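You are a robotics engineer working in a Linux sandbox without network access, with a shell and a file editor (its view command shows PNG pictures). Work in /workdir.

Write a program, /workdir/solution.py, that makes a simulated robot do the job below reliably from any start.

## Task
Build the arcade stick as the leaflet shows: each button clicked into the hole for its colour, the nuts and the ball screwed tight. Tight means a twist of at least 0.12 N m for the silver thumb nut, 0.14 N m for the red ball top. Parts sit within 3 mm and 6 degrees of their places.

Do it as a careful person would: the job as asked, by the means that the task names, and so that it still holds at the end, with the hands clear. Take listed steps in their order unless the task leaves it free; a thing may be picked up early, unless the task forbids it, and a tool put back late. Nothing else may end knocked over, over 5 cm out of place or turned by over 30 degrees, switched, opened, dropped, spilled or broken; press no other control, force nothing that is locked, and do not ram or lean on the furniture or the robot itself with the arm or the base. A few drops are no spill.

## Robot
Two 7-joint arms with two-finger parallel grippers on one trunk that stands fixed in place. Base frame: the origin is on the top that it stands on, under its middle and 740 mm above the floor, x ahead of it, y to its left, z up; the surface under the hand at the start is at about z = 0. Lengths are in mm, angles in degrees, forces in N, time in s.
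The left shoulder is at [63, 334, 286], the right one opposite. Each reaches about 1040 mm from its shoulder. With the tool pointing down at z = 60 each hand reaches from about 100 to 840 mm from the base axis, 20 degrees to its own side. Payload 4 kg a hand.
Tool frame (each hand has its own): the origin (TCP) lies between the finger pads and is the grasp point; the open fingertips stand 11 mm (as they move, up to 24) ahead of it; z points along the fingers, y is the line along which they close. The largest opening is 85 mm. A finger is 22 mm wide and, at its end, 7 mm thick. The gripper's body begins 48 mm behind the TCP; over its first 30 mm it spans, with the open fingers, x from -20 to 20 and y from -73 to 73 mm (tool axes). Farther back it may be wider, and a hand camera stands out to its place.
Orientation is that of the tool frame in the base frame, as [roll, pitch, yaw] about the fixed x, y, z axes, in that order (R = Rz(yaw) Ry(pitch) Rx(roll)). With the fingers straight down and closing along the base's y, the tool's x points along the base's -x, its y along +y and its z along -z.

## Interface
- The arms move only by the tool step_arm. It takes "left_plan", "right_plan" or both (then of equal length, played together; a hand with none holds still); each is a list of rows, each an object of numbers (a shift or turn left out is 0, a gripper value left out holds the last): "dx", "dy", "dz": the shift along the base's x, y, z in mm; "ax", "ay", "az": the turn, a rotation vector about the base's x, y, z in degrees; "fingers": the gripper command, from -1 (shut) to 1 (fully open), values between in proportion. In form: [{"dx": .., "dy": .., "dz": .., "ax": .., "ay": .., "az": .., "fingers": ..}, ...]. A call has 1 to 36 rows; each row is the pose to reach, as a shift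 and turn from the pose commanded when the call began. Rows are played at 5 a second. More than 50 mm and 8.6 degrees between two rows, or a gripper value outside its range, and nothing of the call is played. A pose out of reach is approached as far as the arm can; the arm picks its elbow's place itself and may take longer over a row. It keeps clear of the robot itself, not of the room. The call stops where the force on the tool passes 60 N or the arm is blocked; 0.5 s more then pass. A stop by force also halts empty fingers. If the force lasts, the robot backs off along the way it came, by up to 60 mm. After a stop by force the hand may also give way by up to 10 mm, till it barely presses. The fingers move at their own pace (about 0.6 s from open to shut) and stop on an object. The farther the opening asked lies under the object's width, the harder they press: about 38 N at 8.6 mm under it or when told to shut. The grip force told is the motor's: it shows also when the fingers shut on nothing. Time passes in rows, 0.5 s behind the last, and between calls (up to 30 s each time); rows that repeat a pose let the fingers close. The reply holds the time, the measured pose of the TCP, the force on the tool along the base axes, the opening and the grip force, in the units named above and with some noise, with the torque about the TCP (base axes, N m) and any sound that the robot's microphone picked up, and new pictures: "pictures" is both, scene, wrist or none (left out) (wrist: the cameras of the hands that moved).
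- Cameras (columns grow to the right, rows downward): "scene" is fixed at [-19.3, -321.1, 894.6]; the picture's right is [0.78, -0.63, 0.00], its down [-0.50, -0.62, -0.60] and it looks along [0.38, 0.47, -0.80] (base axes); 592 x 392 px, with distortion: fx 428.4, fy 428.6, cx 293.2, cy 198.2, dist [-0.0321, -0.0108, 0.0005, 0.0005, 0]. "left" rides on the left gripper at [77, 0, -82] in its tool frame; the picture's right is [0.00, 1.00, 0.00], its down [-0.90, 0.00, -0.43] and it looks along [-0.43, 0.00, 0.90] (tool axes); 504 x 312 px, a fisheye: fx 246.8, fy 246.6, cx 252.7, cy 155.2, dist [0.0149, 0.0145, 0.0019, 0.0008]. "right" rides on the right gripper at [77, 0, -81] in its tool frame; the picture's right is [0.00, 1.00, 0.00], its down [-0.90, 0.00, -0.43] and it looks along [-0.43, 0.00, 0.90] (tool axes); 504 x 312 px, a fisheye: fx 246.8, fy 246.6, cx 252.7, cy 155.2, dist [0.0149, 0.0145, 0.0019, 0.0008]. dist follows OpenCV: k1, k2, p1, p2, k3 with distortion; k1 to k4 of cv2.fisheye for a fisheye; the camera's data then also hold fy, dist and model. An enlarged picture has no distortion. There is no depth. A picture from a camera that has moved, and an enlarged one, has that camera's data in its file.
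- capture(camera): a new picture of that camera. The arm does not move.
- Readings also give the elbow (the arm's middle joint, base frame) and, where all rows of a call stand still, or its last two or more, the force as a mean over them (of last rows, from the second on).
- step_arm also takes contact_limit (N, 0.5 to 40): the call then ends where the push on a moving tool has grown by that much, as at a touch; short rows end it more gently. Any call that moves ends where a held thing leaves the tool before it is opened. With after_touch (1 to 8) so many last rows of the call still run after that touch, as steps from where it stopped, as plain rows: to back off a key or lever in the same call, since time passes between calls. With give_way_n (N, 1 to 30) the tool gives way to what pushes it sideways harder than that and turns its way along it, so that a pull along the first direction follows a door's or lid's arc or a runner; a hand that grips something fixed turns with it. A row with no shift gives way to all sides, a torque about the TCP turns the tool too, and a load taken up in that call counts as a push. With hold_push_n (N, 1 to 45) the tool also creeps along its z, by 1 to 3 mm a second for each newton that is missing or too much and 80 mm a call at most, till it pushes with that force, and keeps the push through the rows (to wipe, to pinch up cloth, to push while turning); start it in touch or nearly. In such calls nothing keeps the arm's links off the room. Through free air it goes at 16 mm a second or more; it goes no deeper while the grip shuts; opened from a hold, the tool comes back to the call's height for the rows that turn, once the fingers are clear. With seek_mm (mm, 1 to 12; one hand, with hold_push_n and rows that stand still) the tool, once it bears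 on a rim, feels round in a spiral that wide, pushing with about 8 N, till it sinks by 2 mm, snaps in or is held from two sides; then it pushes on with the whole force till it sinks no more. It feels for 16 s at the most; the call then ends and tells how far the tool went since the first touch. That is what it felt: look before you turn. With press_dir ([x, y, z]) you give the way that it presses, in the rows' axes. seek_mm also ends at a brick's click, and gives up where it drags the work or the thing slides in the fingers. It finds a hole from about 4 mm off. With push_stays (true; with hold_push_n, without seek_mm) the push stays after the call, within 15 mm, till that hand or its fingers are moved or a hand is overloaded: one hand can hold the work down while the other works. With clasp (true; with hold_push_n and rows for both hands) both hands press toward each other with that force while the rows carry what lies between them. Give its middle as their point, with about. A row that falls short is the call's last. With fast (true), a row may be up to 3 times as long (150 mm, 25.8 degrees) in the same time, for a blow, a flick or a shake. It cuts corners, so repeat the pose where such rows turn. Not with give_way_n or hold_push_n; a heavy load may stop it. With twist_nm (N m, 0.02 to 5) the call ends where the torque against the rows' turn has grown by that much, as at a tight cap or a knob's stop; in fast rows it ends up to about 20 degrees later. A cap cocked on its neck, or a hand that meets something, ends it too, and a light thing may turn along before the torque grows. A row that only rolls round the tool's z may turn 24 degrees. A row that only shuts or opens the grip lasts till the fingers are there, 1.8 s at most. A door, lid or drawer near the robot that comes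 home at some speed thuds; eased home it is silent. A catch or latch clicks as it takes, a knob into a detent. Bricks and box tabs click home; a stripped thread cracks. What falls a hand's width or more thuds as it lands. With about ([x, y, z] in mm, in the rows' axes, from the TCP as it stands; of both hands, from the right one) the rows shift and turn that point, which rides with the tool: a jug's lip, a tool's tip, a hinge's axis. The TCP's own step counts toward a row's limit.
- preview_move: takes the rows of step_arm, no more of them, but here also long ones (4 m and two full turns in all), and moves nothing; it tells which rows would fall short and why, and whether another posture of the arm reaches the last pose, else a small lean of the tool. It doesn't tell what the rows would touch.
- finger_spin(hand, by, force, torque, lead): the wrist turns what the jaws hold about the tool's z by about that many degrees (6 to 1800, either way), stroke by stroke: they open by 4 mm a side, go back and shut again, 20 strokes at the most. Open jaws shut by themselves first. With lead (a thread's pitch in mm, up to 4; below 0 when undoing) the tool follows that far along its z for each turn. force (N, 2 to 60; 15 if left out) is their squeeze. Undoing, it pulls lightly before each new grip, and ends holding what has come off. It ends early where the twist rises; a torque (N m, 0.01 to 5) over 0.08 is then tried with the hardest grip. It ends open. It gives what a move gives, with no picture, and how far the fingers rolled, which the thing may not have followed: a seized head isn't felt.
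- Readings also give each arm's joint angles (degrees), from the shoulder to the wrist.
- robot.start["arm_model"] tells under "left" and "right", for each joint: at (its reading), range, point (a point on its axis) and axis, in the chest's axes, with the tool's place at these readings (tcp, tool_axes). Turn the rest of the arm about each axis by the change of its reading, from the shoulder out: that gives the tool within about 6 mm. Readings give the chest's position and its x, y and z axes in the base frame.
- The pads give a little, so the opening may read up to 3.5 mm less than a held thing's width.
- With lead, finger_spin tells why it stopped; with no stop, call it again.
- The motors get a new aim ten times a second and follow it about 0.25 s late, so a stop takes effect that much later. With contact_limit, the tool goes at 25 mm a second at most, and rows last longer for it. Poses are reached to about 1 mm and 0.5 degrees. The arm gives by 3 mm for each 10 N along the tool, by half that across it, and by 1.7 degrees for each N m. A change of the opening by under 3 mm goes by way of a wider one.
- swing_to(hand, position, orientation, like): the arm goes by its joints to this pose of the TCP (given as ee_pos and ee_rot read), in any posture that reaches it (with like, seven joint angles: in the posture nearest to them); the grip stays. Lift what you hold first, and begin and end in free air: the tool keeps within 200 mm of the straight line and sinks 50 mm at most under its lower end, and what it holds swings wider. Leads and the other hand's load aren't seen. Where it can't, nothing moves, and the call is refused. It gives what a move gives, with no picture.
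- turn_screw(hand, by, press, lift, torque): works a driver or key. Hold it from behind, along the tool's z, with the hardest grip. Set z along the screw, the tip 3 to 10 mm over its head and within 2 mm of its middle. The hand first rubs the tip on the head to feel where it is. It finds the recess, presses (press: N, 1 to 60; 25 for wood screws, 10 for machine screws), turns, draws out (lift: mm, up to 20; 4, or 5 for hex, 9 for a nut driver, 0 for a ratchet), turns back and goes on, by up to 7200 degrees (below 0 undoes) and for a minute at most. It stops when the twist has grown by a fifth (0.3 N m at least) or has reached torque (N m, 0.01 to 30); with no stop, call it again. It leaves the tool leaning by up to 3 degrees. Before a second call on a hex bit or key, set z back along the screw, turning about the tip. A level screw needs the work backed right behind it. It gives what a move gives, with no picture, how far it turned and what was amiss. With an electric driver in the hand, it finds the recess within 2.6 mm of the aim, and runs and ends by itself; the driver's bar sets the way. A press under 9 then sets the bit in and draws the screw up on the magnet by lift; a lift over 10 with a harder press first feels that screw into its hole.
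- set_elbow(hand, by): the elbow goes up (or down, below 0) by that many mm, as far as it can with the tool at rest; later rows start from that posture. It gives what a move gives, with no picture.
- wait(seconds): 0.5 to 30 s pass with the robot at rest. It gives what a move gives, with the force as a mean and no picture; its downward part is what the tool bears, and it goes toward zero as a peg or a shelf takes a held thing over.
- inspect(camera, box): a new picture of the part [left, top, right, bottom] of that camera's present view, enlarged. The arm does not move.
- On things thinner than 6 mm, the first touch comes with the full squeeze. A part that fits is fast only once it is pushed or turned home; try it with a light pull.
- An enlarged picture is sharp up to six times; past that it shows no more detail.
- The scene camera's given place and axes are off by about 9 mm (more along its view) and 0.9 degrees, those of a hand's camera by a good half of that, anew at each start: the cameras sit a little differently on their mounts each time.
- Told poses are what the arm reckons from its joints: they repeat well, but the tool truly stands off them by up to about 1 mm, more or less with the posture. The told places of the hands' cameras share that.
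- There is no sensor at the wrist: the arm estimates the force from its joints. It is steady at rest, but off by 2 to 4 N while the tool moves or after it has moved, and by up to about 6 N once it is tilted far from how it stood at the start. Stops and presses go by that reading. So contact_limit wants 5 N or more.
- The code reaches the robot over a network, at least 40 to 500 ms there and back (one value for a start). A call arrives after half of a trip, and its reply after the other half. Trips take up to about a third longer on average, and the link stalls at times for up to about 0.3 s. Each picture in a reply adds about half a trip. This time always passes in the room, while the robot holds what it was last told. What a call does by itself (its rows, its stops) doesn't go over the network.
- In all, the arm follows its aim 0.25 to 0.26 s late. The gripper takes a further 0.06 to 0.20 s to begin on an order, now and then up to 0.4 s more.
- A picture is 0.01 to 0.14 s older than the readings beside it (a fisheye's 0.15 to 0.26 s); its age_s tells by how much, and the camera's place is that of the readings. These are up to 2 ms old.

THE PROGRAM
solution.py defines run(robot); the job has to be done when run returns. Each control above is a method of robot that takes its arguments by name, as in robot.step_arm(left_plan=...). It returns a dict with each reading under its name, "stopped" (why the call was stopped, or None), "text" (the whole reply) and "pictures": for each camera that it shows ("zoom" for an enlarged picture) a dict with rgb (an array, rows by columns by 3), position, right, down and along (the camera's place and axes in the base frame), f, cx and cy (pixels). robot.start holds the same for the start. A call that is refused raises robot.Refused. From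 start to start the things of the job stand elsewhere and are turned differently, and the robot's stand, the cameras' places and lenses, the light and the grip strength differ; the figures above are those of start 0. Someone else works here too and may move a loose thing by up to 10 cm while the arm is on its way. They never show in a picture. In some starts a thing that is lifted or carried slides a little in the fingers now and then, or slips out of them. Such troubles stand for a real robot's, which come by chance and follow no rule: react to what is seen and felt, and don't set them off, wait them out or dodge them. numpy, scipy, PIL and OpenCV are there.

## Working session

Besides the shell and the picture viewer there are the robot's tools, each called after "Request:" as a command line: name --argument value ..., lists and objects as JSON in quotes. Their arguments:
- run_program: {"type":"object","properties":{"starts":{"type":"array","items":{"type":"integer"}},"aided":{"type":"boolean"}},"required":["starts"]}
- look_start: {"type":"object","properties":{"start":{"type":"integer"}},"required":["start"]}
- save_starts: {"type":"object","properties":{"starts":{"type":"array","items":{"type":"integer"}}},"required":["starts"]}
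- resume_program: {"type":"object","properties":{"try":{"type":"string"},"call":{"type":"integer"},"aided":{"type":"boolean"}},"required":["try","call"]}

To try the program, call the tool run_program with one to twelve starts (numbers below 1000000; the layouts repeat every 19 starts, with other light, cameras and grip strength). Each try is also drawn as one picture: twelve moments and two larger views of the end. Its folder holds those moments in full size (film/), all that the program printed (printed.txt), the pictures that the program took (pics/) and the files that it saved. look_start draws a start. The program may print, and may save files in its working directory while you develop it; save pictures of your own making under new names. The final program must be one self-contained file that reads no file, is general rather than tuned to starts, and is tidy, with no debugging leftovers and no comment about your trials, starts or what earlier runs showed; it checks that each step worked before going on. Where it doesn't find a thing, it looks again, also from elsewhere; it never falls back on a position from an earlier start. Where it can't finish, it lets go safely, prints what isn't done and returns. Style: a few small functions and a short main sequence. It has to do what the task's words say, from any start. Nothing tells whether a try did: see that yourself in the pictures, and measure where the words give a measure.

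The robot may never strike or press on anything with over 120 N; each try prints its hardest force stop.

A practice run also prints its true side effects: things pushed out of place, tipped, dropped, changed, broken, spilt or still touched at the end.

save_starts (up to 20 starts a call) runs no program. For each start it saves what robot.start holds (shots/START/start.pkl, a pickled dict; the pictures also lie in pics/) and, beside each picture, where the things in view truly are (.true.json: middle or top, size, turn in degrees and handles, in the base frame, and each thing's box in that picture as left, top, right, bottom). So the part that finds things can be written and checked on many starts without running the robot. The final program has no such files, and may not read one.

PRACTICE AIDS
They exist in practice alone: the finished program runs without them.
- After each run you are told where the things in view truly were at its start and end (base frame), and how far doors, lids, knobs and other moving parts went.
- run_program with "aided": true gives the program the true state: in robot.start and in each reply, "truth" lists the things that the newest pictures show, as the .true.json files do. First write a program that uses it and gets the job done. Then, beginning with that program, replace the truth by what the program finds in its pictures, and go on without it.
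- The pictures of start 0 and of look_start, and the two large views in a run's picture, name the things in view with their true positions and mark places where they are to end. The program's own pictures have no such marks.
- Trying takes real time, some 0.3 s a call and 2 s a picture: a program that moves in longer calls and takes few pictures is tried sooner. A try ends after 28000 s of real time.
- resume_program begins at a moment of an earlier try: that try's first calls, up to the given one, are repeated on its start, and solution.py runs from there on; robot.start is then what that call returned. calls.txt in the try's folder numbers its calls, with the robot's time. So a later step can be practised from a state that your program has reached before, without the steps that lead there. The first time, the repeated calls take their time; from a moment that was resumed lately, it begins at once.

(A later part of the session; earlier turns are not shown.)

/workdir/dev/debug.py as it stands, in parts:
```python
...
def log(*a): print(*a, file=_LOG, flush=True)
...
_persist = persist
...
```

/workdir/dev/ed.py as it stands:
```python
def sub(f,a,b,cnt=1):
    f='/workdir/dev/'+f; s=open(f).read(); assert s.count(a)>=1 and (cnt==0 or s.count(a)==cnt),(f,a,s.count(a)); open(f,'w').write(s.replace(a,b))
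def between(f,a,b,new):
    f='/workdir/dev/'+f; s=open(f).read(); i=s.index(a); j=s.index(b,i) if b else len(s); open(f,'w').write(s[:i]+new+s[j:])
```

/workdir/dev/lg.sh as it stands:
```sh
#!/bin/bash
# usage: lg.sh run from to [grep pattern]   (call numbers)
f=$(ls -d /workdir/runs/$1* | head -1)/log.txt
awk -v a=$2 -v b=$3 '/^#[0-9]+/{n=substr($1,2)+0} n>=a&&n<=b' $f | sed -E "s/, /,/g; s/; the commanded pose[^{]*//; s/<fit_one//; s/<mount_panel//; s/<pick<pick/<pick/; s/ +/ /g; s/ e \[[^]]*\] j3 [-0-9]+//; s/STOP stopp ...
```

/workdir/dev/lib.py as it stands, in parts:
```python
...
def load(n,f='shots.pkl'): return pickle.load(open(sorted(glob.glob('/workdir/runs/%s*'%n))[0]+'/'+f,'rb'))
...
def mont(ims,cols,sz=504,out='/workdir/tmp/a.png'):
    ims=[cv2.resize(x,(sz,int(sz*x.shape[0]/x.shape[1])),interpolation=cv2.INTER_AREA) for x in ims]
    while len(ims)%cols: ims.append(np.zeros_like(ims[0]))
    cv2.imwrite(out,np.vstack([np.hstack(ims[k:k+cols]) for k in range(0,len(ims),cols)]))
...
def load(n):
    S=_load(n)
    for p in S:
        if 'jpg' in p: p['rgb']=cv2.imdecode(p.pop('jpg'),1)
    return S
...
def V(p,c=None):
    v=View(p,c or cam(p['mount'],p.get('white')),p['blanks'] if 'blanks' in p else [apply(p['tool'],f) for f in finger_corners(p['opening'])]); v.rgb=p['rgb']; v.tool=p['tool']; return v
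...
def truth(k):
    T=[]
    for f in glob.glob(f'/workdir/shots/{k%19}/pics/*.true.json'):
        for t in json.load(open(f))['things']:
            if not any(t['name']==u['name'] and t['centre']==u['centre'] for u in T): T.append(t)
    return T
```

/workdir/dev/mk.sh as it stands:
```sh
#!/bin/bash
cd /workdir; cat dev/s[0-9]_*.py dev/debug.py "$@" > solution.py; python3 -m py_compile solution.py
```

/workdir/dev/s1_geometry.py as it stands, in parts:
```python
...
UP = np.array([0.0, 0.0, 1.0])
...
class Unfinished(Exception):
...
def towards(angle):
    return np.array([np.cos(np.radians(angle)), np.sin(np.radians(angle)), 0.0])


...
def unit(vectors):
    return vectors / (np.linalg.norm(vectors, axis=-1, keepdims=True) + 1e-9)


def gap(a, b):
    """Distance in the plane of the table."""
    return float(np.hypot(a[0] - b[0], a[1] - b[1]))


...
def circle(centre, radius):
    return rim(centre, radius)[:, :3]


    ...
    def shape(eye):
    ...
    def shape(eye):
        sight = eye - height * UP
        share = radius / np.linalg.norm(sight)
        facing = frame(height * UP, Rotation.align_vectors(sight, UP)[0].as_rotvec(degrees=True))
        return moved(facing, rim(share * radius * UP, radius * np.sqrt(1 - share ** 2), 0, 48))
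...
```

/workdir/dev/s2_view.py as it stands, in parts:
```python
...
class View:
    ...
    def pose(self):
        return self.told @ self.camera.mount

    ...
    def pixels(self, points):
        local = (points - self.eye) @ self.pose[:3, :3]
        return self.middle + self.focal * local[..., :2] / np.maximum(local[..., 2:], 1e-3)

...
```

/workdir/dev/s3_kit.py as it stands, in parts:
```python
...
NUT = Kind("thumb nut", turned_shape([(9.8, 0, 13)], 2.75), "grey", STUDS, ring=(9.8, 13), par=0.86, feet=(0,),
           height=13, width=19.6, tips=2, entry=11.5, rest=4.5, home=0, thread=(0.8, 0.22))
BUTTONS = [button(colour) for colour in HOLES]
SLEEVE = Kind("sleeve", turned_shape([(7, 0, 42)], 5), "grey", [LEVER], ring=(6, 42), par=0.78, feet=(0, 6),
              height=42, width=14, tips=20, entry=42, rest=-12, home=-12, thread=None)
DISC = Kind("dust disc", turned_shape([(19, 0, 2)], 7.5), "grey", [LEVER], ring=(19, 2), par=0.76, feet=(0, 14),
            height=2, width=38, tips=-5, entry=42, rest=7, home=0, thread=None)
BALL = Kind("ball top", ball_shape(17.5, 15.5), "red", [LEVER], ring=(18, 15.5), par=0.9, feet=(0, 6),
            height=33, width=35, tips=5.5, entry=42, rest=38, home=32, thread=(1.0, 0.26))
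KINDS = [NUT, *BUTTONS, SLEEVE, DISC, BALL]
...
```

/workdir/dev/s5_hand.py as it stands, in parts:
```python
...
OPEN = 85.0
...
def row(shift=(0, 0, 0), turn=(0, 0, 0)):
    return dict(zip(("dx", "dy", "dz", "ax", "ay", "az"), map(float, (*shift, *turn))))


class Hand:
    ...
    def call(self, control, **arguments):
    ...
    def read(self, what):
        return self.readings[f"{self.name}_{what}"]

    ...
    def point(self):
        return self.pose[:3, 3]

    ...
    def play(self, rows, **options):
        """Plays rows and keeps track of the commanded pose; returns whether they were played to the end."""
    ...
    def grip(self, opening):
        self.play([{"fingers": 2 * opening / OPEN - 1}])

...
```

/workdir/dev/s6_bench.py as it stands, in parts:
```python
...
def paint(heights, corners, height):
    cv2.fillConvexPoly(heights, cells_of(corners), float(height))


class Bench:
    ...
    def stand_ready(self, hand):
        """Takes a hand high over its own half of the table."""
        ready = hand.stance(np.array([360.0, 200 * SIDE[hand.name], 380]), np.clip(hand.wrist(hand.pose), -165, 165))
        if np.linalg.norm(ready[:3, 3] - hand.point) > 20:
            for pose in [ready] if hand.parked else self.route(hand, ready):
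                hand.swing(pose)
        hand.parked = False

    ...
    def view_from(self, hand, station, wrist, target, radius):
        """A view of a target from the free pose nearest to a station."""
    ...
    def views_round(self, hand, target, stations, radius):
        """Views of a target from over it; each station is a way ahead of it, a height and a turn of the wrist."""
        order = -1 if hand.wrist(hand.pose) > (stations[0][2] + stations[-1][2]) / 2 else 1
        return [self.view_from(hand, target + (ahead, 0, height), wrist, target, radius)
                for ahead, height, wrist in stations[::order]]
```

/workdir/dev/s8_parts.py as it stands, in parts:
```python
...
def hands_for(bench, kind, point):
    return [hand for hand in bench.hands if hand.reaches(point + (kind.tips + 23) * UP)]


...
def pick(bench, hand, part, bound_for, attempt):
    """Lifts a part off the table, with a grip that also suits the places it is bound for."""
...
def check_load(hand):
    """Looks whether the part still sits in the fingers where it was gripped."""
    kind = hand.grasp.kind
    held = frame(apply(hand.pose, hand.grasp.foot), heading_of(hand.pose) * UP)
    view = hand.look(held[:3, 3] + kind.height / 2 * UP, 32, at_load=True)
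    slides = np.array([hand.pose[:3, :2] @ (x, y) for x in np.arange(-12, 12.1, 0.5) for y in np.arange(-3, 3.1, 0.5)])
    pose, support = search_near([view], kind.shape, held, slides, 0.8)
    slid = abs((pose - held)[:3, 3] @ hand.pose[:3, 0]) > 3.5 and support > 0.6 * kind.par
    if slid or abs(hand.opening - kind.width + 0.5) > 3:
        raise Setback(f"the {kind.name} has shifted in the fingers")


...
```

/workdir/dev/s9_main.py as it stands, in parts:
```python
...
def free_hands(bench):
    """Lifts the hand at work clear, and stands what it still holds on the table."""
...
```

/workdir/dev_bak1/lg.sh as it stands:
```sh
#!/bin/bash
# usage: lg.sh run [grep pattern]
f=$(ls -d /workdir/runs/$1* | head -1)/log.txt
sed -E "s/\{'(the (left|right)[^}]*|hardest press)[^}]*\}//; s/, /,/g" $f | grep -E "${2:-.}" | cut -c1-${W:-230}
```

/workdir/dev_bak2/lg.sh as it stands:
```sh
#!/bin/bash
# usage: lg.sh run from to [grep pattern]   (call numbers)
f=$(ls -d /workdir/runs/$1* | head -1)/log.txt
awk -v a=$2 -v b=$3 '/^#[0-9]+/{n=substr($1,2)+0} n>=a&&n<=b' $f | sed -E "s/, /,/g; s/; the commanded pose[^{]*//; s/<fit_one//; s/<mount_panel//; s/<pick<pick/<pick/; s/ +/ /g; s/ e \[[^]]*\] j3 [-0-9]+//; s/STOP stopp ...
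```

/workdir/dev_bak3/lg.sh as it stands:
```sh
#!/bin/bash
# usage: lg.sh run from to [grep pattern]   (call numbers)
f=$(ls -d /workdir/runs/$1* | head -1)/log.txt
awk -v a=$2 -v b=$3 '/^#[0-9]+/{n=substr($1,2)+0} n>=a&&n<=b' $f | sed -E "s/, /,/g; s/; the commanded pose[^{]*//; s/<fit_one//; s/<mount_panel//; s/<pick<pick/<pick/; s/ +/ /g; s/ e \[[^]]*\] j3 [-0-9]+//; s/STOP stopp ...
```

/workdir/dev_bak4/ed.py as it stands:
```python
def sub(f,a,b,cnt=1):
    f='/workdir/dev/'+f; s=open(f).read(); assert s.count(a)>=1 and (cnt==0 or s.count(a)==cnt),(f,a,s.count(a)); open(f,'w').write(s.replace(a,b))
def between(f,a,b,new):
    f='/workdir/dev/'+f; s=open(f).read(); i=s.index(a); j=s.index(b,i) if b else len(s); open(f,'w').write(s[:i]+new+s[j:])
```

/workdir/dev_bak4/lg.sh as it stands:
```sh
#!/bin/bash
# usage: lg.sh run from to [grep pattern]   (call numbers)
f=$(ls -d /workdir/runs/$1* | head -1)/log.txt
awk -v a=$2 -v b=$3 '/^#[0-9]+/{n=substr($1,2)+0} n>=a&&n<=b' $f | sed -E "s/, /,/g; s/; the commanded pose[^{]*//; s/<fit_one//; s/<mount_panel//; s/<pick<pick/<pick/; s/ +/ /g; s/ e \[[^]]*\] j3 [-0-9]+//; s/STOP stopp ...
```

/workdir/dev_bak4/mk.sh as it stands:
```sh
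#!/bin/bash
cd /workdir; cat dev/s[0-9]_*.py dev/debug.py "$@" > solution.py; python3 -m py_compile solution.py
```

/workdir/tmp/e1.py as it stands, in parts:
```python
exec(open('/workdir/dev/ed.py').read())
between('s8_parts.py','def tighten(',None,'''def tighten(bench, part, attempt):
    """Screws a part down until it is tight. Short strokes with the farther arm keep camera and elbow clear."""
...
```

```bash
cd /workdir; grep -n "lost what" runs/0*/log.txt | cut -c1-160; for r in 022_start57 022_start69; do n=$(grep -B1 -m1 "lost what" runs/$r/log.txt | head -1 | sed -E 's/^#([0-9]+).*/\1/'); W=260 dev/lg.sh $r $((n-6)) $((n+12)); done
```

```text
runs/022_start57/log.txt:218:!! SETBACK swing<travel<approach the left hand lost what it held
runs/022_start69/log.txt:238:!! SETBACK swing<travel<approach the left hand lost what it held
#152 shot 42 confirm<pick
 pinpoint identify<confirm thumb nut [489.06 393.16 0. ] s1.00
 pinpoint identify<confirm black button [496.09 393.83 0. ] s0.27
 pinpoint identify<confirm sleeve [487.92 390.46 6. ] s0.18
 pinpoint identify<confirm dust disc [494.43 395.83 14. ] s0.20
#153 descend<pick l t 326.3 [488.6,392.7,42.9] [-179.9,-0.1,3.6] F [0.4,0.9,1.9] w 33.6 0.1 j7 18 
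#154 descend<pick l t 327.9 [488.3,393.3,25.4] [-179.9,-0.1,3.6] F [-0.2,0.4,1.4] w 33.6 0.0 j7 20 
#155 grip<pick l t 329.1 [488.5,393.1,25.9] [179.9,0.0,3.5] F [0.7,0.7,0.9] w 19.9 25.0 j7 20 
#156 rise<pick l t 330.4 [488.9,393.1,40.6] [179.9,0.0,3.5] F [0.0,0.5,-0.7] w 19.9 25.5 j7 19 
#157 rise<pick l t 332.0 [488.5,392.7,170.0] [179.9,0.1,3.5] F [-0.3,0.3,0.3] w 19.9 26.4 j7 14 
#158 swing<travel<approach l t 339.0 [438.4,303.0,169.2] [-179.7,0.0,109.5] F [0.7,-0.3,1.3] w 0.0 21.0 j7 -111 STOP the held thing left the tool{'heard': 'thud','stopped (left hand)': 'the held thing left the tool; the commanded pose is now the measured one'}
!! SETBACK swing<travel<approach the left hand lost what it held
#159 grip<release<free_hands l t 340.4 [438.4,303.0,169.0] [-179.7,0.0,109.5] F [1.0,-0.7,1.5] w 85.0 0.0 j7 -111 
#160 swing<travel<approach l t 343.7 [359.7,100.0,170.0] [179.8,0.0,112.6] F [-2.0,0.8,0.1] w 85.0 0.0 j7 -150 
#161 swing<travel<approach l t 345.0 [343.4,31.6,170.0] [-180.0,-0.1,103.3] F [0.3,1.3,0.1] w 85.0 0.0 j7 -149 
#163 shot 43 check_panel<visit<fit
 align check_panel<visit [271.09 142.17 52. -0. -0. -90. ] q0.98 d[ 1.02 -0.78 0.02]
#164 shot 44 check_panel<is_seated<fit
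 align check_panel<is_seated [271.03 142.05 52. -0. -0. -90.02] q0.98 d[ 0.12 -0.05 -0.02]
#165 shot 45 is_seated<fit
 search_near is_seated<fit [341.99 32.53 52. -90.02] s0.27
#166 swing<travel<view_from l t 348.4 [407.4,390.5,289.8] [-179.9,0.1,162.4] F [0.3,0.7,-0.7] w 85.0 0.2 j7 -149 
#167 shot 46 view_from<look_around<fetch
#168 swing<travel<view_from l t 350.3 [528.5,409.9,289.7] [179.9,-0.1,167.6] F [0.4,-0.3,0.3] w 85.0 0.1 j7 -149 
#169 shot 47 view_from<look_around<fetch
#170 swing<travel<view_from l t 351.9 [502.4,345.6,289.8] [179.9,0.0,155.1] F [0.4,1.9,0.1] w 85.0 0.1 j7 -149 
#166 shot 50 confirm<pick
 pinpoint identify<confirm thumb nut [521.34 363.55 0. ] s1.04
 pinpoint identify<confirm black button [511.36 364.32 0. ] s0.35
 colour_of pinpoint<identify COLOUR yellow
 pinpoint identify<confirm sleeve [530.92 363.25 6. ] s0.00
 pinpoint identify<confirm dust disc [522.01 361.23 14. ] s0.29
#167 descend<pick l t 371.2 [516.1,364.5,44.2] [179.9,12.0,171.1] F [-0.6,-0.1,1.5] w 33.7 0.0 j7 -142 
#168 descend<pick l t 372.9 [516.5,364.2,27.1] [179.9,12.0,171.2] F [-0.7,0.5,2.0] w 33.7 0.1 j7 -141 
#169 grip<pick l t 374.0 [516.3,364.1,26.9] [179.9,12.0,171.2] F [-0.5,0.3,1.6] w 20.0 25.1 j7 -141 
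#170 rise<pick l t 375.3 [517.0,363.9,42.4] [179.9,12.0,171.1] F [-0.7,0.0,0.1] w 20.0 25.1 j7 -141 
#171 rise<pick l t 376.9 [516.6,363.8,170.4] [179.9,12.0,171.1] F [-0.1,-0.6,0.0] w 19.1 24.4 j7 -150 
#172 swing<travel<approach l t 378.6 [395.7,263.2,170.2] [179.8,12.3,153.6] F [0.6,0.4,0.4] w 0.0 20.1 j7 -155 {'heard': 'thud'}
!! SETBACK swing<travel<approach the left hand lost what it held
#173 grip<release<free_hands l t 380.3 [396.0,263.2,169.8] [179.9,12.2,153.6] F [0.3,0.4,1.0] w 85.1 0.0 j7 -155 
#174 swing<travel<approach l t 382.0 [400.7,260.5,170.3] [-179.8,0.0,138.3] F [-0.1,-0.2,-0.3] w 85.1 0.0 j7 -149 
#176 shot 51 check_panel<visit<fit
 align check_panel<visit [329.54 150.45 52. -89.98] q0.78 d[-0.4 -0.16 0.03]
#177 shot 52 check_panel<is_seated<fit
 align check_panel<is_seated [329.46 150.21 52. -0. -0. -90.03] q0.80 d[ 0.24 -0.08 -0.05]
#178 shot 53 is_seated<fit
 search_near is_seated<fit [399.01 261.18 55. -90.03] s0.30
#179 swing<travel<view_from l t 385.1 [441.3,364.1,289.5] [-179.9,0.1,157.6] F [0.2,0.5,-0.2] w 85.1 0.0 j7 -150 
#180 shot 54 view_from<look_around<fetch
#181 swing<travel<view_from l t 387.3 [561.3,407.7,289.9] [179.9,-0.1,167.5] F [-1.1,0.1,1.2] w 85.1 0.0 j7 -149 
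#182 shot 55 view_from<look_around<fetch
#183 swing<travel<view_from l t 389.5 [510.9,293.8,290.4] [180.0,-0.1,145.1] F [0.3,0.7,-0.1] w 85.1 0.1 j7 -149 
#184 shot 56 view_from<look_around<fetch
 STOCK 15 bla(467,191,0) bla(453,242,0) bla(477,62,0) bla(471,119,0) red(248,-115,0) red(114,-10,0) yel(438,-104,0) yel(308,-61,0) gre(645,-157,0) gre(198,123,0) blu(369,-47,0) blu(437,-16,0) sle(510,176,0) dus(515,-46,14) bal(515,-97,6)
```

```bash
cd /workdir; grep -l "thud\|left the tool" runs/*/log.txt runs/*/printed.txt 2>/dev/null; grep -h -B3 "thud\|left the tool" runs/0[01]*/log.txt runs/02[01]*/log.txt | cut -c1-200 | head -40; for r in runs/0*; do echo -n "$(basename $r):$(grep -c '== PICK' $r/log.txt 2>/dev/null) "; done; echo; cat > tmp/t31.py <<'E'
exec(open('/workdir/dev/lib.py').read())
for r,a,b in (('022_start57',46,52),('022_start69',54,57)):
    S=load(r)
    for p in S[a:b]:
        th=p['truth']['things'] if isinstance(p['truth'],dict) else p['truth']
        print(r,p['tag'],[(t['centre'],t['tilt'],t['yaw']) for t in th if 'nut' in t['name']])
E
python3 tmp/t31.py
```

```text
runs/009_start0/log.txt
runs/017_start19/log.txt
runs/017_start20/log.txt
runs/022_start57/log.txt
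runs/022_start69/log.txt
runs/022_start72/log.txt
runs/017_start20/printed.txt
#31 move<_run_code<_run_module_as_main l t 50.8 [324.7, 374.9, 36.3] [-179.4, -0.1, -31.7] F [-0.9, 0.6, 1.7] w 59.5 0.2 e [266, 334, 653] j7 70 stopped in row 3 (left hand): the force on the tool cha
#32 grip<_run_code<_run_module_as_main l t 52.5 [325.0, 375.7, 41.7] [-179.6, -0.4, -32.1] F [-2.1, 2.1, 20.7] w 0.0 27.7 e [259, 334, 656] j7 71  
#33 shot 7 look<_run_code<_run_module_as_main
#34 move<shift<_run_code l t 54.0 [324.4, 374.7, 43.4] [-179.7, -0.3, -32.1] F [-0.3, 1.4, 0.7] w 0.0 30.5 e [257, 332, 658] j7 70 stopped in row 3 (left hand): the held thing left the tool; the comma
--
    align check_panel<insert [272.28 144.05  52.     0.     0.   -89.74] q0.89 d[-0.06  0.44 -0.1 ]
#229 descend<lower<insert l t 484.3 [328.9, 163.1, 110.2] [-179.8, 12.1, -166.2] F [-1.9, -4.8, -0.1] w 18.3 28.5 e [150, 247, 688] j3 5 j7 106  
#230 lower<insert<fit_one l t 487.9 [327.0, 163.0, 85.4] [179.9, 12.0, -166.2] F [-4.9, -2.1, 11.5] w 0.0 19.3 e [168, 222, 678] j3 7 j7 102 STOP stopped in row 13 (left hand): the force on the tool c
#231 press<lower<insert l t 493.7 [325.7, 161.3, 85.4] [-179.8, 12.4, -166.1] F [-0.2, -3.6, 2.2] w 0.0 23.4 e [166, 220, 678] j3 8 j7 100 STOP stopped in row 3 (left hand): the held thing left the to
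--
#317 descend<pick<pick r t 617.2 [202.3, -130.3, 52.7] [179.8, 12.1, 113.1] F [-1.6, 0.2, 1.8] w 38.9 0.1 e [141, -151, 658] j3 2 j7 30  
#318 grip<pick<pick r t 618.5 [202.3, -130.4, 53.0] [179.8, 12.0, 113.1] F [-0.8, 0.0, 2.4] w 24.4 38.9 e [141, -151, 658] j3 2 j7 30  
#319 rise<pick<pick r t 619.8 [203.0, -130.4, 68.3] [179.8, 12.0, 113.1] F [-1.9, 0.1, 0.3] w 24.4 38.6 e [137, -169, 667] j3 1 j7 32  
#320 rise<pick<pick r t 621.3 [202.5, -130.5, 170.8] [179.8, 11.9, 113.1] F [-0.2, 0.9, -1.4] w 0.0 31.8 e [95, -273, 701] j3 -3 j7 39  {'heard': 'thud'}
#321 swing<travel<approach r t 622.6 [202.6, -130.3, 170.3] [179.8, 12.0, 113.2] F [-0.2, 1.1, -0.8] w 0.0 31.9 e [96, -272, 701] j3 -3 j7 39 STOP stopped (right hand): the held thing left the tool; t
!! SETBACK swing<travel<approach stopped (right hand): the held thing left the tool; the commanded pose is now the measured one
--
#344 rise<pick<pick l t 673.5 [115.5, -149.7, 68.1] [-180.0, 12.4, 21.0] F [0.3, -1.1, -2.2] w 24.4 38.3 e [139, 74, 610] j3 -2 j7 -84  
#345 rise<pick<pick l t 675.0 [115.6, -150.3, 170.3] [-180.0, 12.3, 21.0] F [-1.0, 0.4, -1.7] w 24.4 38.9 e [119, 127, 650] j3 0 j7 -88  
#346 swing<travel<approach l t 679.6 [299.9, 340.2, 170.6] [-180.0, 0.0, 91.1] F [0.4, 0.2, -0.1] w 24.4 38.4 e [81, 332, 706] j3 14 j7 -87  
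#347 swing<travel<approach l t 681.0 [330.8, 263.4, 171.6] [-179.2, 3.6, 75.8] F [0.8, -0.8, -1.4] w 0.0 31.5 e [120, 319, 702] j3 7 j7 -80 STOP stopped (left hand): the held thing left the tool; the 
!! SETBACK swing<travel<approach stopped (left hand): the held thing left the tool; the commanded pose is now the measured one
002_start1: 003_start0: 004_start0: 005_start0: 006_start0: 007_start10: 007_start3: 007_start9: 008_start0: 009_start0:0 010_start0:0 011_start0:0 012_start0:0 013_start0:0 014_start19:0 014_start20:0 014_start21:0 014_start22:0 014_start23:0 014_start24:0 014_start25:0 014_start26:0 014_start27:0 014_start28:0 014_start29:0 014_start30:0 015_start0:0 016_start19:0 016_start20:0 016_start29:0 017_start19:12 017_start20:11 017_start24:15 017_start29:5 018_start19:0 019_start19:0 020_start19:0 021_start38:20 021_start39:15 021_start40:4 021_start41:16 021_start42:16 021_start44:17 021_start45:4 021_start46:17 021_start47:14 021_start48:4 021_start51:4 021_start53:15 022_start57:5 022_start61:20 022_start62:4 022_start66:19 022_start67:19 022_start68:20 022_start69:5 022_start71:19 022_start72:20 022_start73:19 022_start74:9 022_start75:19 
022_start57 view_from<look_around<fetch [([481.0, 405.0, 7.0], 180, 0.0), ([343.0, 255.0, 63.0], 0, -28.0), ([201.0, 254.0, 63.0], 0, 108.0), ([201.0, 32.0, 63.0], 0, 20.0)]
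022_start57 view_from<look_around<fetch [([481.0, 405.0, 7.0], 180, 0.0), ([343.0, 255.0, 63.0], 0, -28.0), ([201.0, 254.0, 63.0], 0, 108.0), ([201.0, 32.0, 63.0], 0, 20.0)]
022_start57 view_from<look_around<fetch [([481.0, 405.0, 7.0], 180, 0.0), ([343.0, 255.0, 63.0], 0, -28.0), ([201.0, 254.0, 63.0], 0, 108.0), ([201.0, 32.0, 63.0], 0, 20.0)]
022_start57 confirm<pick<pick [([481.0, 405.0, 7.0], 180, 0.0), ([343.0, 255.0, 63.0], 0, -28.0), ([201.0, 254.0, 63.0], 0, 108.0), ([201.0, 32.0, 63.0], 0, 20.0)]
022_start57 check_load<insert<fit [([343.0, 30.0, 151.0], 180, -39.0), ([343.0, 255.0, 63.0], 0, -28.0), ([201.0, 254.0, 63.0], 0, 108.0), ([201.0, 32.0, 63.0], 0, 20.0)]
022_start57 check_panel<insert<fit [([343.0, 30.0, 151.0], 180, -39.0), ([343.0, 255.0, 63.0], 0, -28.0), ([201.0, 254.0, 63.0], 0, 108.0), ([201.0, 32.0, 63.0], 0, 20.0)]
022_start69 view_from<look_around<fetch [([542.0, 253.0, 9.0], 44, -85.0), ([390.0, 255.0, 59.0], 0, 163.0), ([647.0, -97.0, 7.0], 0, 168.0), ([258.0, 262.0, 63.0], 0, -109.0)]
022_start69 view_from<look_around<fetch [([542.0, 253.0, 9.0], 44, -85.0), ([390.0, 255.0, 59.0], 0, 163.0), ([647.0, -97.0, 7.0], 0, 168.0), ([258.0, 262.0, 63.0], 0, -109.0)]
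022_start69 view_from<look_around<fetch [([542.0, 253.0, 9.0], 44, -85.0), ([390.0, 255.0, 59.0], 0, 163.0), ([647.0, -97.0, 7.0], 0, 168.0), ([258.0, 262.0, 63.0], 0, -109.0)]
```

```bash
cd /workdir; python3 - <<'E'
exec(open('/workdir/dev/ed.py').read())
sub('s8_parts.py','hand.pose[:3, 0]) > 3.5','hand.pose[:3, 0]) > 4.5')
E
cat > dev/x_drop.py <<'E'

def build(bench):
    rng = np.random.default_rng(int(bench.hands[0].point[0] * 10))
    for hand in sorted(bench.hands, key=lambda hand: abs(hand.point[1])):
        bench.stand_ready(hand)
    _persist(bench, mount_panel, attempts=4)
    spy = bench.hands[0].robot
    parts = [p for p in bench.loose if p.kind is NUT] + [p for p in bench.loose if p.kind is SLEEVE]
    parts += [next(p for p in bench.loose if p.kind is k) for k in BUTTONS if any(p.kind is k for p in bench.loose)]
    parts += [p for p in bench.loose if p.kind is BUTTONS[0]][1:2] + [p for p in bench.loose if p.kind in (DISC, BALL)]
    for part in parts:
        try:
            hand = min(hands_for(bench, part.kind, part.point), key=lambda h: h.parked)
            pick(bench, hand, part, [], 0)
            d = unit(np.array([330., 80, 0]) - part.point * (1, 1, 0)) * 12
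            rows = [row(d * i) for i in range(1, 6)]
            rows[0]['fingers'] = 2 * (part.kind.width + 8) / OPEN - 1
            hand.load, hand.grasp = np.empty((0, 3)), None
            hand.play(rows); hand.grip(OPEN); hand.call('wait', seconds=2)
            log('== DROP', part.kind.name, part.point, len(_SHOTS))
            wrist = np.clip(hand.wrist(hand.pose), -165, 165); point = part.point
            for angle in (180, 60, -60):
                bench.view_from(hand, point * (1, 1, 0) + 80 * towards(angle) + 290 * UP, wrist, point, 170)
            th = spy.truth['things'] if isinstance(spy.truth, dict) else spy.truth
            key = part.kind.name.split()[-1] if part.kind in (SLEEVE, DISC, NUT) else part.kind.name.split()[0]
            others = [p.point for p in bench.loose]
            c = [t for t in th if key in t['name'] and ('button' in t['name']) == (part.kind in BUTTONS) and all(gap(t['centre'], o) > 8 for o in others) and all(gap(t['centre'], o) > 8 for o in _DONE)]
            c = sorted(c, key=lambda t: gap(t['centre'], point))
            log('   TRUTH', c[:1])
            tgt = np.array(c[0]['centre']) if c else part.point + 15 * UP
            _DONE.append(tgt)
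            bench.views_round(hand, tgt, [(0, 150, -60), (0, 150, 60)], 50 if c else 110)
            if c: paint(bench.relief, circle(tgt, 25), 35)
        except Setback:
            free_hands(bench)
_DONE = []
E
dev/mk.sh dev/x_drop.py
```

```text
(no output)
```

Request:
run_program --starts '[57,69,61,68]' --aided true

```text
start 57: the program ran to its end; ended at 843 s after 422 calls; force stops 0; side effects: none; picture: runs/023_start57/film.png
truly, at the start (base frame, mm): arcade stick case middle [272.0, 144.0, 47.0], turned -90.0 degrees; button panel middle [327.0, 384.0, 16.0], turned 0.0 degrees; lever sleeve middle [247.0, -98.0, 21.0], turned 10.0 degrees; dust disc middle [464.0, -70.0, 15.0], turned -90.0 degrees; silver thumb nut middle [489.0, 394.0, 7.0], turned -120.0 degrees; silver thumb nut middle [445.0, 256.0, 7.0], turned -66.0 degrees; silver thumb nut middle [420.0, 138.0, 7.0], turned 25.0 degrees; silver thumb nut middle [439.0, 65.0, 7.0], turned 164.0 degrees; red arcade button middle [344.0, -23.0, 17.0], turned -16.0 degrees; red arcade button middle [106.0, -22.0, 17.0], turned -165.0 degrees; yellow arcade button middle [159.0, -95.0, 17.0], turned -28.0 degrees; yellow arcade button middle [521.0, -184.0, 17.0], turned 141.0 degrees; green arcade button middle [412.0, 2.0, 17.0], turned -86.0 degrees; green arcade button middle [366.0, -99.0, 17.0], turned -173.0 degrees; blue arcade button middle [281.0, -35.0, 17.0], turned -69.0 degrees; blue arcade button middle [112.0, 79.0, 17.0], turned -4.0 degrees
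truly, at the end (base frame, mm): arcade stick case middle [272.0, 144.0, 47.0], turned -90.0 degrees; button panel middle [272.0, 143.0, 50.0], turned -90.0 degrees; lever sleeve middle [254.0, -86.0, 21.0], turned 51.0 degrees; dust disc middle [463.0, 22.0, 1.0], turned 43.0 degrees; silver thumb nut middle [445.0, 413.0, 7.0], turned -101.0 degrees; silver thumb nut middle [440.0, 252.0, 7.0], turned -97.0 degrees; silver thumb nut middle [428.0, 178.0, 7.0], turned 58.0 degrees; silver thumb nut middle [437.0, 65.0, 7.0], turned 157.0 degrees; red arcade button middle [317.0, -68.0, 15.0], turned -88.0 degrees; red arcade button middle [220.0, -72.0, 15.0], turned 172.0 degrees; yellow arcade button middle [193.0, -60.0, 17.0], turned -177.0 degrees; yellow arcade button middle [521.0, -184.0, 17.0], turned 141.0 degrees; green arcade button middle [411.0, 34.0, 15.0], turned 163.0 degrees; green arcade button middle [366.0, -99.0, 17.0], turned -173.0 degrees; blue arcade button middle [272.0, -38.0, 17.0], turned -73.0 degrees; blue arcade button middle [-62.0, 252.0, 15.0], turned 38.0 degrees
The arcade stick is built.

start 69: the program ran to its end; ended at 807 s after 384 calls; force stops 0; side effects: none; picture: runs/023_start69/film.png
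truly, at the start (base frame, mm): arcade stick case middle [329.0, 150.0, 47.0], turned -90.0 degrees; button panel middle [347.0, 390.0, 16.0], turned -2.0 degrees; lever sleeve middle [510.0, 177.0, 21.0], turned -104.0 degrees; dust disc middle [512.0, -46.0, 15.0], turned -90.0 degrees; silver thumb nut middle [512.0, 277.0, 7.0], turned -98.0 degrees; silver thumb nut middle [508.0, 218.0, 7.0], turned 123.0 degrees; silver thumb nut middle [647.0, -97.0, 7.0], turned 168.0 degrees; silver thumb nut middle [516.0, 129.0, 7.0], turned -168.0 degrees; red arcade button middle [246.0, -115.0, 17.0], turned 24.0 degrees; red arcade button middle [113.0, -11.0, 17.0], turned -28.0 degrees; yellow arcade button middle [307.0, -61.0, 17.0], turned -87.0 degrees; yellow arcade button middle [437.0, -105.0, 17.0], turned 19.0 degrees; green arcade button middle [647.0, -157.0, 17.0], turned -116.0 degrees; green arcade button middle [200.0, 125.0, 17.0], turned -45.0 degrees; blue arcade button middle [440.0, -14.0, 17.0], turned 34.0 degrees; blue arcade button middle [370.0, -48.0, 17.0], turned -164.0 degrees
truly, at the end (base frame, mm): arcade stick case middle [329.0, 150.0, 47.0], turned -90.0 degrees; button panel middle [330.0, 151.0, 50.0], turned -90.0 degrees; lever sleeve middle [531.0, 215.0, 7.0], turned -29.0 degrees; dust disc middle [512.0, -46.0, 15.0], turned -90.0 degrees; silver thumb nut middle [505.0, 279.0, 7.0], turned -94.0 degrees; silver thumb nut middle [532.0, 297.0, 7.0], turned 141.0 degrees; silver thumb nut middle [626.0, -85.0, 7.0], turned 158.0 degrees; silver thumb nut middle [515.0, 130.0, 7.0], turned -149.0 degrees; red arcade button middle [231.0, -134.0, 17.0], turned 50.0 degrees; red arcade button middle [106.0, -88.0,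 17.0], turned -18.0 degrees; yellow arcade button middle [303.0, -45.0, 15.0], turned -60.0 degrees; yellow arcade button middle [437.0, -105.0, 17.0], turned 19.0 degrees; green arcade button middle [647.0, -157.0, 17.0], turned -116.0 degrees; green arcade button middle [214.0, 142.0, 15.0], turned -49.0 degrees; blue arcade button middle [480.0, -6.0, 17.0], turned 165.0 degrees; blue arcade button middle [370.0, -48.0, 17.0], turned -164.0 degrees
The arcade stick is built.

start 61: the program ran to its end; ended at 799 s after 417 calls; force stops 0; side effects: none; picture: runs/023_start61/film.png
truly, at the start (base frame, mm): arcade stick case middle [322.0, 144.0, 47.0], turned -90.0 degrees; button panel middle [341.0, 382.0, 16.0], turned 4.0 degrees; lever sleeve middle [326.0, -15.0, 21.0], turned 36.0 degrees; dust disc middle [513.0, -37.0, 15.0], turned -92.0 degrees; silver thumb nut middle [511.0, 266.0, 7.0], turned -12.0 degrees; silver thumb nut middle [192.0, 6.0, 7.0], turned -129.0 degrees; silver thumb nut middle [456.0, 255.0, 7.0], turned 15.0 degrees; silver thumb nut middle [515.0, 190.0, 7.0], turned -28.0 degrees; red arcade button middle [369.0, -109.0, 17.0], turned -96.0 degrees; red arcade button middle [253.0, -49.0, 17.0], turned -35.0 degrees; yellow arcade button middle [120.0, -15.0, 17.0], turned 96.0 degrees; yellow arcade button middle [599.0, -111.0, 17.0], turned 150.0 degrees; green arcade button middle [377.0, -45.0, 17.0], turned -111.0 degrees; green arcade button middle [111.0, 37.0, 17.0], turned 178.0 degrees; blue arcade button middle [447.0, -13.0, 17.0], turned 2.0 degrees; blue arcade button middle [310.0, -113.0, 17.0], turned -109.0 degrees
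truly, at the end (base frame, mm): arcade stick case middle [322.0, 144.0, 47.0], turned -90.0 degrees; button panel middle [322.0, 143.0, 50.0], turned -90.0 degrees; lever sleeve middle [329.0, 21.0, 73.0], turned 33.0 degrees; dust disc middle [453.0, -32.0, 1.0], turned -7.0 degrees; silver thumb nut middle [510.0, 264.0, 7.0], turned 4.0 degrees; silver thumb nut middle [204.0, 11.0, 7.0], turned -122.0 degrees; silver thumb nut middle [451.0, 247.0, 7.0], turned 8.0 degrees; silver thumb nut middle [501.0, 182.0, 7.0], turned -48.0 degrees; red arcade button middle [360.0, -121.0, 17.0], turned -84.0 degrees; red arcade button middle [190.0, -12.0, 17.0], turned -151.0 degrees; yellow arcade button middle [120.0, -15.0, 17.0], turned 96.0 degrees; yellow arcade button middle [543.0, -92.0, 19.0], turned 27.0 degrees; green arcade button middle [426.0, -36.0, 15.0], turned 41.0 degrees; green arcade button middle [111.0, 37.0, 17.0], turned 178.0 degrees; blue arcade button middle [423.0, 76.0, 15.0], turned 19.0 degrees; blue arcade button middle [310.0, -113.0, 17.0], turned -109.0 degrees
The arcade stick is built.

start 68: the program ran to its end; ended at 708 s after 344 calls; force stops 0; side effects: none; picture: runs/023_start68/film.png
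truly, at the start (base frame, mm): arcade stick case middle [322.0, 144.0, 47.0], turned -90.0 degrees; button panel middle [377.0, 383.0, 16.0], turned 0.0 degrees; lever sleeve middle [444.0, -138.0, 21.0], turned -90.0 degrees; dust disc middle [512.0, -47.0, 15.0], turned -90.0 degrees; silver thumb nut middle [463.0, 258.0, 7.0], turned 20.0 degrees; silver thumb nut middle [508.0, 186.0, 7.0], turned 19.0 degrees; silver thumb nut middle [584.0, -147.0, 7.0], turned 170.0 degrees; silver thumb nut middle [500.0, 139.0, 7.0], turned 111.0 degrees; red arcade button middle [405.0, -90.0, 17.0], turned 40.0 degrees; red arcade button middle [180.0, 203.0, 17.0], turned -76.0 degrees; yellow arcade button middle [105.0, 32.0, 17.0], turned 62.0 degrees; yellow arcade button middle [639.0, -116.0, 17.0], turned 122.0 degrees; green arcade button middle [394.0, -32.0, 17.0], turned -86.0 degrees; green arcade button middle [210.0, -113.0, 17.0], turned -156.0 degrees; blue arcade button middle [318.0, -56.0, 17.0], turned 98.0 degrees; blue arcade button middle [149.0, -72.0, 17.0], turned 105.0 degrees
truly, at the end (base frame, mm): arcade stick case middle [322.0, 143.0, 47.0], turned -90.0 degrees; button panel middle [323.0, 143.0, 50.0], turned -90.0 degrees; lever sleeve middle [441.0, -132.0, 21.0], turned -82.0 degrees; dust disc middle [526.0, -45.0, 11.0], turned -105.0 degrees; silver thumb nut middle [459.0, 250.0, 7.0], turned 48.0 degrees; silver thumb nut middle [517.0, 112.0, 7.0], turned 27.0 degrees; silver thumb nut middle [624.0, -137.0, 7.0], turned 172.0 degrees; silver thumb nut middle [489.0, 127.0, 7.0], turned 73.0 degrees; red arcade button middle [258.0, -109.0, 15.0], turned 80.0 degrees; red arcade button middle [180.0, 203.0, 17.0],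 turned -76.0 degrees; yellow arcade button middle [175.0, -57.0, 17.0], turned 64.0 degrees; yellow arcade button middle [640.0, -115.0, 17.0], turned 124.0 degrees; green arcade button middle [480.0, 21.0, 15.0], turned -171.0 degrees; green arcade button middle [210.0, -113.0, 17.0], turned -156.0 degrees; blue arcade button middle [318.0, -56.0, 17.0], turned 98.0 degrees; blue arcade button middle [149.0, -72.0, 17.0], turned 105.0 degrees
The arcade stick is built.
```

```bash
cd /workdir; for r in runs/023*; do echo $r; grep -A12 "== DROP" $r/log.txt | grep "DROP\|TRUTH" | sed -E "s/'(name|size|foot_top_z|handles)': ('[^']*'|\[[^]]*\]),? ?//g; s/== DROP //; s/ +TRUTH/ ->/" | paste - - | cut -c1-170; grep "!!" $r/log.txt | cut -c1-150; done
```

```text
runs/023_start57
thumb nut [437.  65.   0.] 28	 -> [{'centre': [437.0, 65.0, 7.0], 'yaw': 157.0, 'tilt': 0, }]
thumb nut [486.5 392.    0. ] 34	 -> [{'centre': [445.0, 413.0, 7.0], 'yaw': -101.0, 'tilt': 0, }]
thumb nut [419. 137.   0.] 40	 -> [{'centre': [428.0, 178.0, 7.0], 'yaw': 58.0, 'tilt': 0, }]
thumb nut [444.5 254.    0. ] 46	 -> [{'centre': [441.0, 250.0, 7.0], 'yaw': -96.0, 'tilt': 0, }]
sleeve [246.5 -98.5   0. ] 54	 -> [{'centre': [254.0, -86.0, 21.0], 'yaw': 51.0, 'tilt': 0, }]
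black button [414.5 194.    0. ] 60	 -> []
red button [105.5 -23.5   0. ] 66	 -> [{'centre': [220.0, -72.0, 15.0], 'yaw': 172.0, 'tilt': 80, }]
yellow button [159.5 -97.    0. ] 72	 -> [{'centre': [193.0, -60.0, 17.0], 'yaw': -177.0, 'tilt': 178, }]
green button [408.5   0.5   0. ] 78	 -> [{'centre': [409.0, 4.0, 17.0], 'yaw': -86.0, 'tilt': 0, }]
blue button [111.5  77.    0. ] 84	 -> [{'centre': [-62.0, 252.0, 15.0], 'yaw': 38.0, 'tilt': 80, }]
black button [465.5 125.    0. ] 90	 -> []
dust disc [464. -70.  14.] 98	 -> [{'centre': [457.0, -62.0, 14.0], 'yaw': -91.0, 'tilt': 20, }]
ball top [ 464.  -122.5    6. ] 106	 -> []
runs/023_start61
thumb nut [510.5 263.    0. ] 28	 -> [{'centre': [508.0, 261.0, 7.0], 'yaw': 8.0, 'tilt': 0, }]
thumb nut [455.  252.5   0. ] 34	 -> [{'centre': [451.0, 247.0, 7.0], 'yaw': 8.0, 'tilt': 0, }]
thumb nut [189.5   6.5   0. ] 40	 -> [{'centre': [204.0, 11.0, 7.0], 'yaw': -122.0, 'tilt': 0, }]
thumb nut [515. 188.   0.] 46	 -> [{'centre': [501.0, 182.0, 7.0], 'yaw': -48.0, 'tilt': 0, }]
sleeve [324.5 -16.    0. ] 54	 -> [{'centre': [329.0, 21.0, 73.0], 'yaw': 33.0, 'tilt': 0, }]
black button [458.  201.5   0. ] 60	 -> []
red button [251. -49.   0.] 66	 -> [{'centre': [190.0, -12.0, 17.0], 'yaw': -151.0, 'tilt': 178, }]
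yellow button [ 597.5 -110.5    0. ] 72	 -> [{'centre': [543.0, -92.0, 19.0], 'yaw': 27.0, 'tilt': 131, }]
green button [374. -46.   0.] 78	 -> [{'centre': [399.0, -48.0, 15.0], 'yaw': -99.0, 'tilt': 80, }]
blue button [443.  -14.5   0. ] 84	 -> [{'centre': [423.0, 76.0, 15.0], 'yaw': 19.0, 'tilt': 80, }]
black button [134. 167.   0.] 90	 -> []
dust disc [513.5 -40.    0. ] 98	 -> [{'centre': [453.0, -32.0, 1.0], 'yaw': -7.0, 'tilt': 180, }]
ball top [443.  -74.5   0. ] 106	 -> []
runs/023_start68
thumb nut [498.5 138.5   0. ] 28	 -> [{'centre': [491.0, 133.0, 7.0], 'yaw': 99.0, 'tilt': 0, }]
thumb nut [461.  258.5   0. ] 34	 -> [{'centre': [459.0, 250.0, 7.0], 'yaw': 48.0, 'tilt': 0, }]
thumb nut [506. 185.   0.] 40	 -> [{'centre': [517.0, 112.0, 7.0], 'yaw': 27.0, 'tilt': 180, }]
thumb nut [ 584.  -146.5    0. ] 46	 -> [{'centre': [624.0, -137.0, 7.0], 'yaw': 172.0, 'tilt': 0, }]
sleeve [ 444.5 -137.5    0. ] 54	 -> [{'centre': [441.0, -132.0, 21.0], 'yaw': -82.0, 'tilt': 0, }]
red button [404. -91.   0.] 61	 -> [{'centre': [258.0, -109.0, 15.0], 'yaw': 80.0, 'tilt': 80, }]
yellow button [107.  32.   0.] 67	 -> [{'centre': [175.0, -57.0, 17.0], 'yaw': 64.0, 'tilt': 178, }]
green button [392.  -32.5   0. ] 73	 -> [{'centre': [483.0, -75.0, 17.0], 'yaw': -63.0, 'tilt': 90, }]
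black button [507.5  68.    0. ] 80	 -> []
ball top [512. -97.   6.] 90	 -> []
!! SETBACK confirm<pick<pick the black button is not where it was
!! SETBACK confirm<pick<pick the blue button is not where it was
!! SETBACK find_level<pick<pick the dust disc is not where it was
runs/023_start69
thumb nut [515. 128.   0.] 28	 -> [{'centre': [515.0, 130.0, 7.0], 'yaw': -149.0, 'tilt': 0, }]
thumb nut [507.5 216.5   0. ] 34	 -> [{'centre': [511.0, 284.0, 7.0], 'yaw': -86.0, 'tilt': 0, }]
thumb nut [510.5 275.    0. ] 40	 -> [{'centre': [532.0, 297.0, 7.0], 'yaw': 141.0, 'tilt': 180, }]
thumb nut [645.5 -97.    0. ] 46	 -> [{'centre': [626.0, -85.0, 7.0], 'yaw': 158.0, 'tilt': 0, }]
sleeve [510.5 176.    0. ] 54	 -> [{'centre': [509.0, 175.0, 21.0], 'yaw': -111.0, 'tilt': 0, }]
black button [468.5 117.5   0. ] 60	 -> []
yellow button [306.5 -62.5   0. ] 67	 -> [{'centre': [303.0, -45.0, 15.0], 'yaw': -60.0, 'tilt': 80, }]
green button [198.5 123.5   0. ] 73	 -> [{'centre': [214.0, 142.0, 15.0], 'yaw': -49.0, 'tilt': 80, }]
blue button [438.5 -14.5   0. ] 79	 -> [{'centre': [477.0, -28.0, 15.0], 'yaw': 172.0, 'tilt': 180, }]
black button [474.5  60.5   0. ] 85	 -> []
ball top [512.  -98.5   6. ] 96	 -> []
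!! SETBACK confirm<pick<pick the red button is not where it was
!! SETBACK descend<pick<pick the right hand met something on its way down
```

```bash
cd /workdir; cat > tmp/t32.py <<'E'
exec(open('/workdir/dev/lib.py').read())
import re
KN={k.name:k for k in KINDS}
def things(p): return (p['truth']['things'] if isinstance(p['truth'],dict) else p['truth']) or []
def drops(r):
    S=load(r); L=open(glob.glob('/workdir/runs/%s*'%r)[0]+'/log.txt').read().split('\n'); out=[]
    for l in L:
        m=re.match(r'== DROP (.*?) \[(.*?)\] (\d+)',l)
        if m: cur=SimpleNamespace(run=r,kind=KN[m[1]],point=np.array(m[2].split(),float),far=S[int(m[3]):int(m[3])+3],near=S[int(m[3])+3:int(m[3])+5],t=None); out.append(cur)
        m=re.match(r'   TRUTH (.*)',l)
        if m and eval(m[1]):
            t=eval(m[1])[0]; c=[u for u in things(cur.near[-1]) if u['name']==t['name']]
            cur.t=min(c,key=lambda u:gap(u['centre'],t['centre'])) if c else t; cur.t0=t
    return out
if __name__=='__main__':
    D=[d for r in ('023_start57','023_start61','023_start68','023_start69') for d in drops(r)]
    ims=[]
    for d in D:
        if d.t and d.t['tilt']>5 and d.kind is not DISC:
            print(d.run,d.kind.name,d.t['centre'],d.t['tilt'],d.t['yaw'],d.t['size'],d.t0['centre'])
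            for p in d.near[1:]:
                v=V(p); u=v.pixels(np.array(d.t['centre'])).astype(int); h=int(26*v.focal/np.linalg.norm(v.eye-d.t['centre']))
                im=cv2.copyMakeBorder(p['rgb'][:,:,::-1],400,400,400,400,0); u=np.clip(u+400,h,np.array(im.shape[1::-1])-h); ims.append(im[u[1]-h:u[1]+h,u[0]-h:u[0]+h])
    mont(ims,5,300)
E
python3 tmp/t32.py
```

```text
023_start57 red button [220.0, -72.0, 15.0] 80 172.0 [33.0, 33.0, 34.0] [220.0, -72.0, 15.0]
023_start57 yellow button [193.0, -60.0, 17.0] 178 -177.0 [33.0, 33.0, 34.0] [193.0, -60.0, 17.0]
023_start57 blue button [-62.0, 252.0, 15.0] 80 38.0 [33.0, 33.0, 34.0] [-62.0, 252.0, 15.0]
023_start61 red button [190.0, -12.0, 17.0] 178 -151.0 [33.0, 33.0, 34.0] [190.0, -12.0, 17.0]
023_start61 yellow button [543.0, -92.0, 19.0] 131 27.0 [33.0, 33.0, 34.0] [543.0, -92.0, 19.0]
023_start61 green button [399.0, -48.0, 15.0] 80 -99.0 [33.0, 33.0, 34.0] [399.0, -48.0, 15.0]
023_start61 blue button [423.0, 76.0, 15.0] 80 19.0 [33.0, 33.0, 34.0] [423.0, 76.0, 15.0]
023_start68 thumb nut [517.0, 112.0, 7.0] 180 27.0 [20.0, 20.0, 13.0] [517.0, 112.0, 7.0]
023_start68 red button [258.0, -109.0, 15.0] 80 80.0 [33.0, 33.0, 34.0] [258.0, -109.0, 15.0]
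023_start68 yellow button [175.0, -57.0, 17.0] 178 64.0 [33.0, 33.0, 34.0] [175.0, -57.0, 17.0]
023_start68 green button [483.0, -75.0, 17.0] 90 -63.0 [33.0, 33.0, 34.0] [483.0, -75.0, 17.0]
023_start69 thumb nut [532.0, 297.0, 7.0] 180 141.0 [20.0, 20.0, 13.0] [532.0, 297.0, 7.0]
023_start69 yellow button [303.0, -45.0, 15.0] 80 -60.0 [33.0, 33.0, 34.0] [303.0, -45.0, 15.0]
023_start69 green button [214.0, 142.0, 15.0] 80 -49.0 [33.0, 33.0, 34.0] [214.0, 142.0, 15.0]
023_start69 blue button [479.0, -28.0, 17.0] 178 172.0 [33.0, 33.0, 34.0] [477.0, -28.0, 15.0]
```

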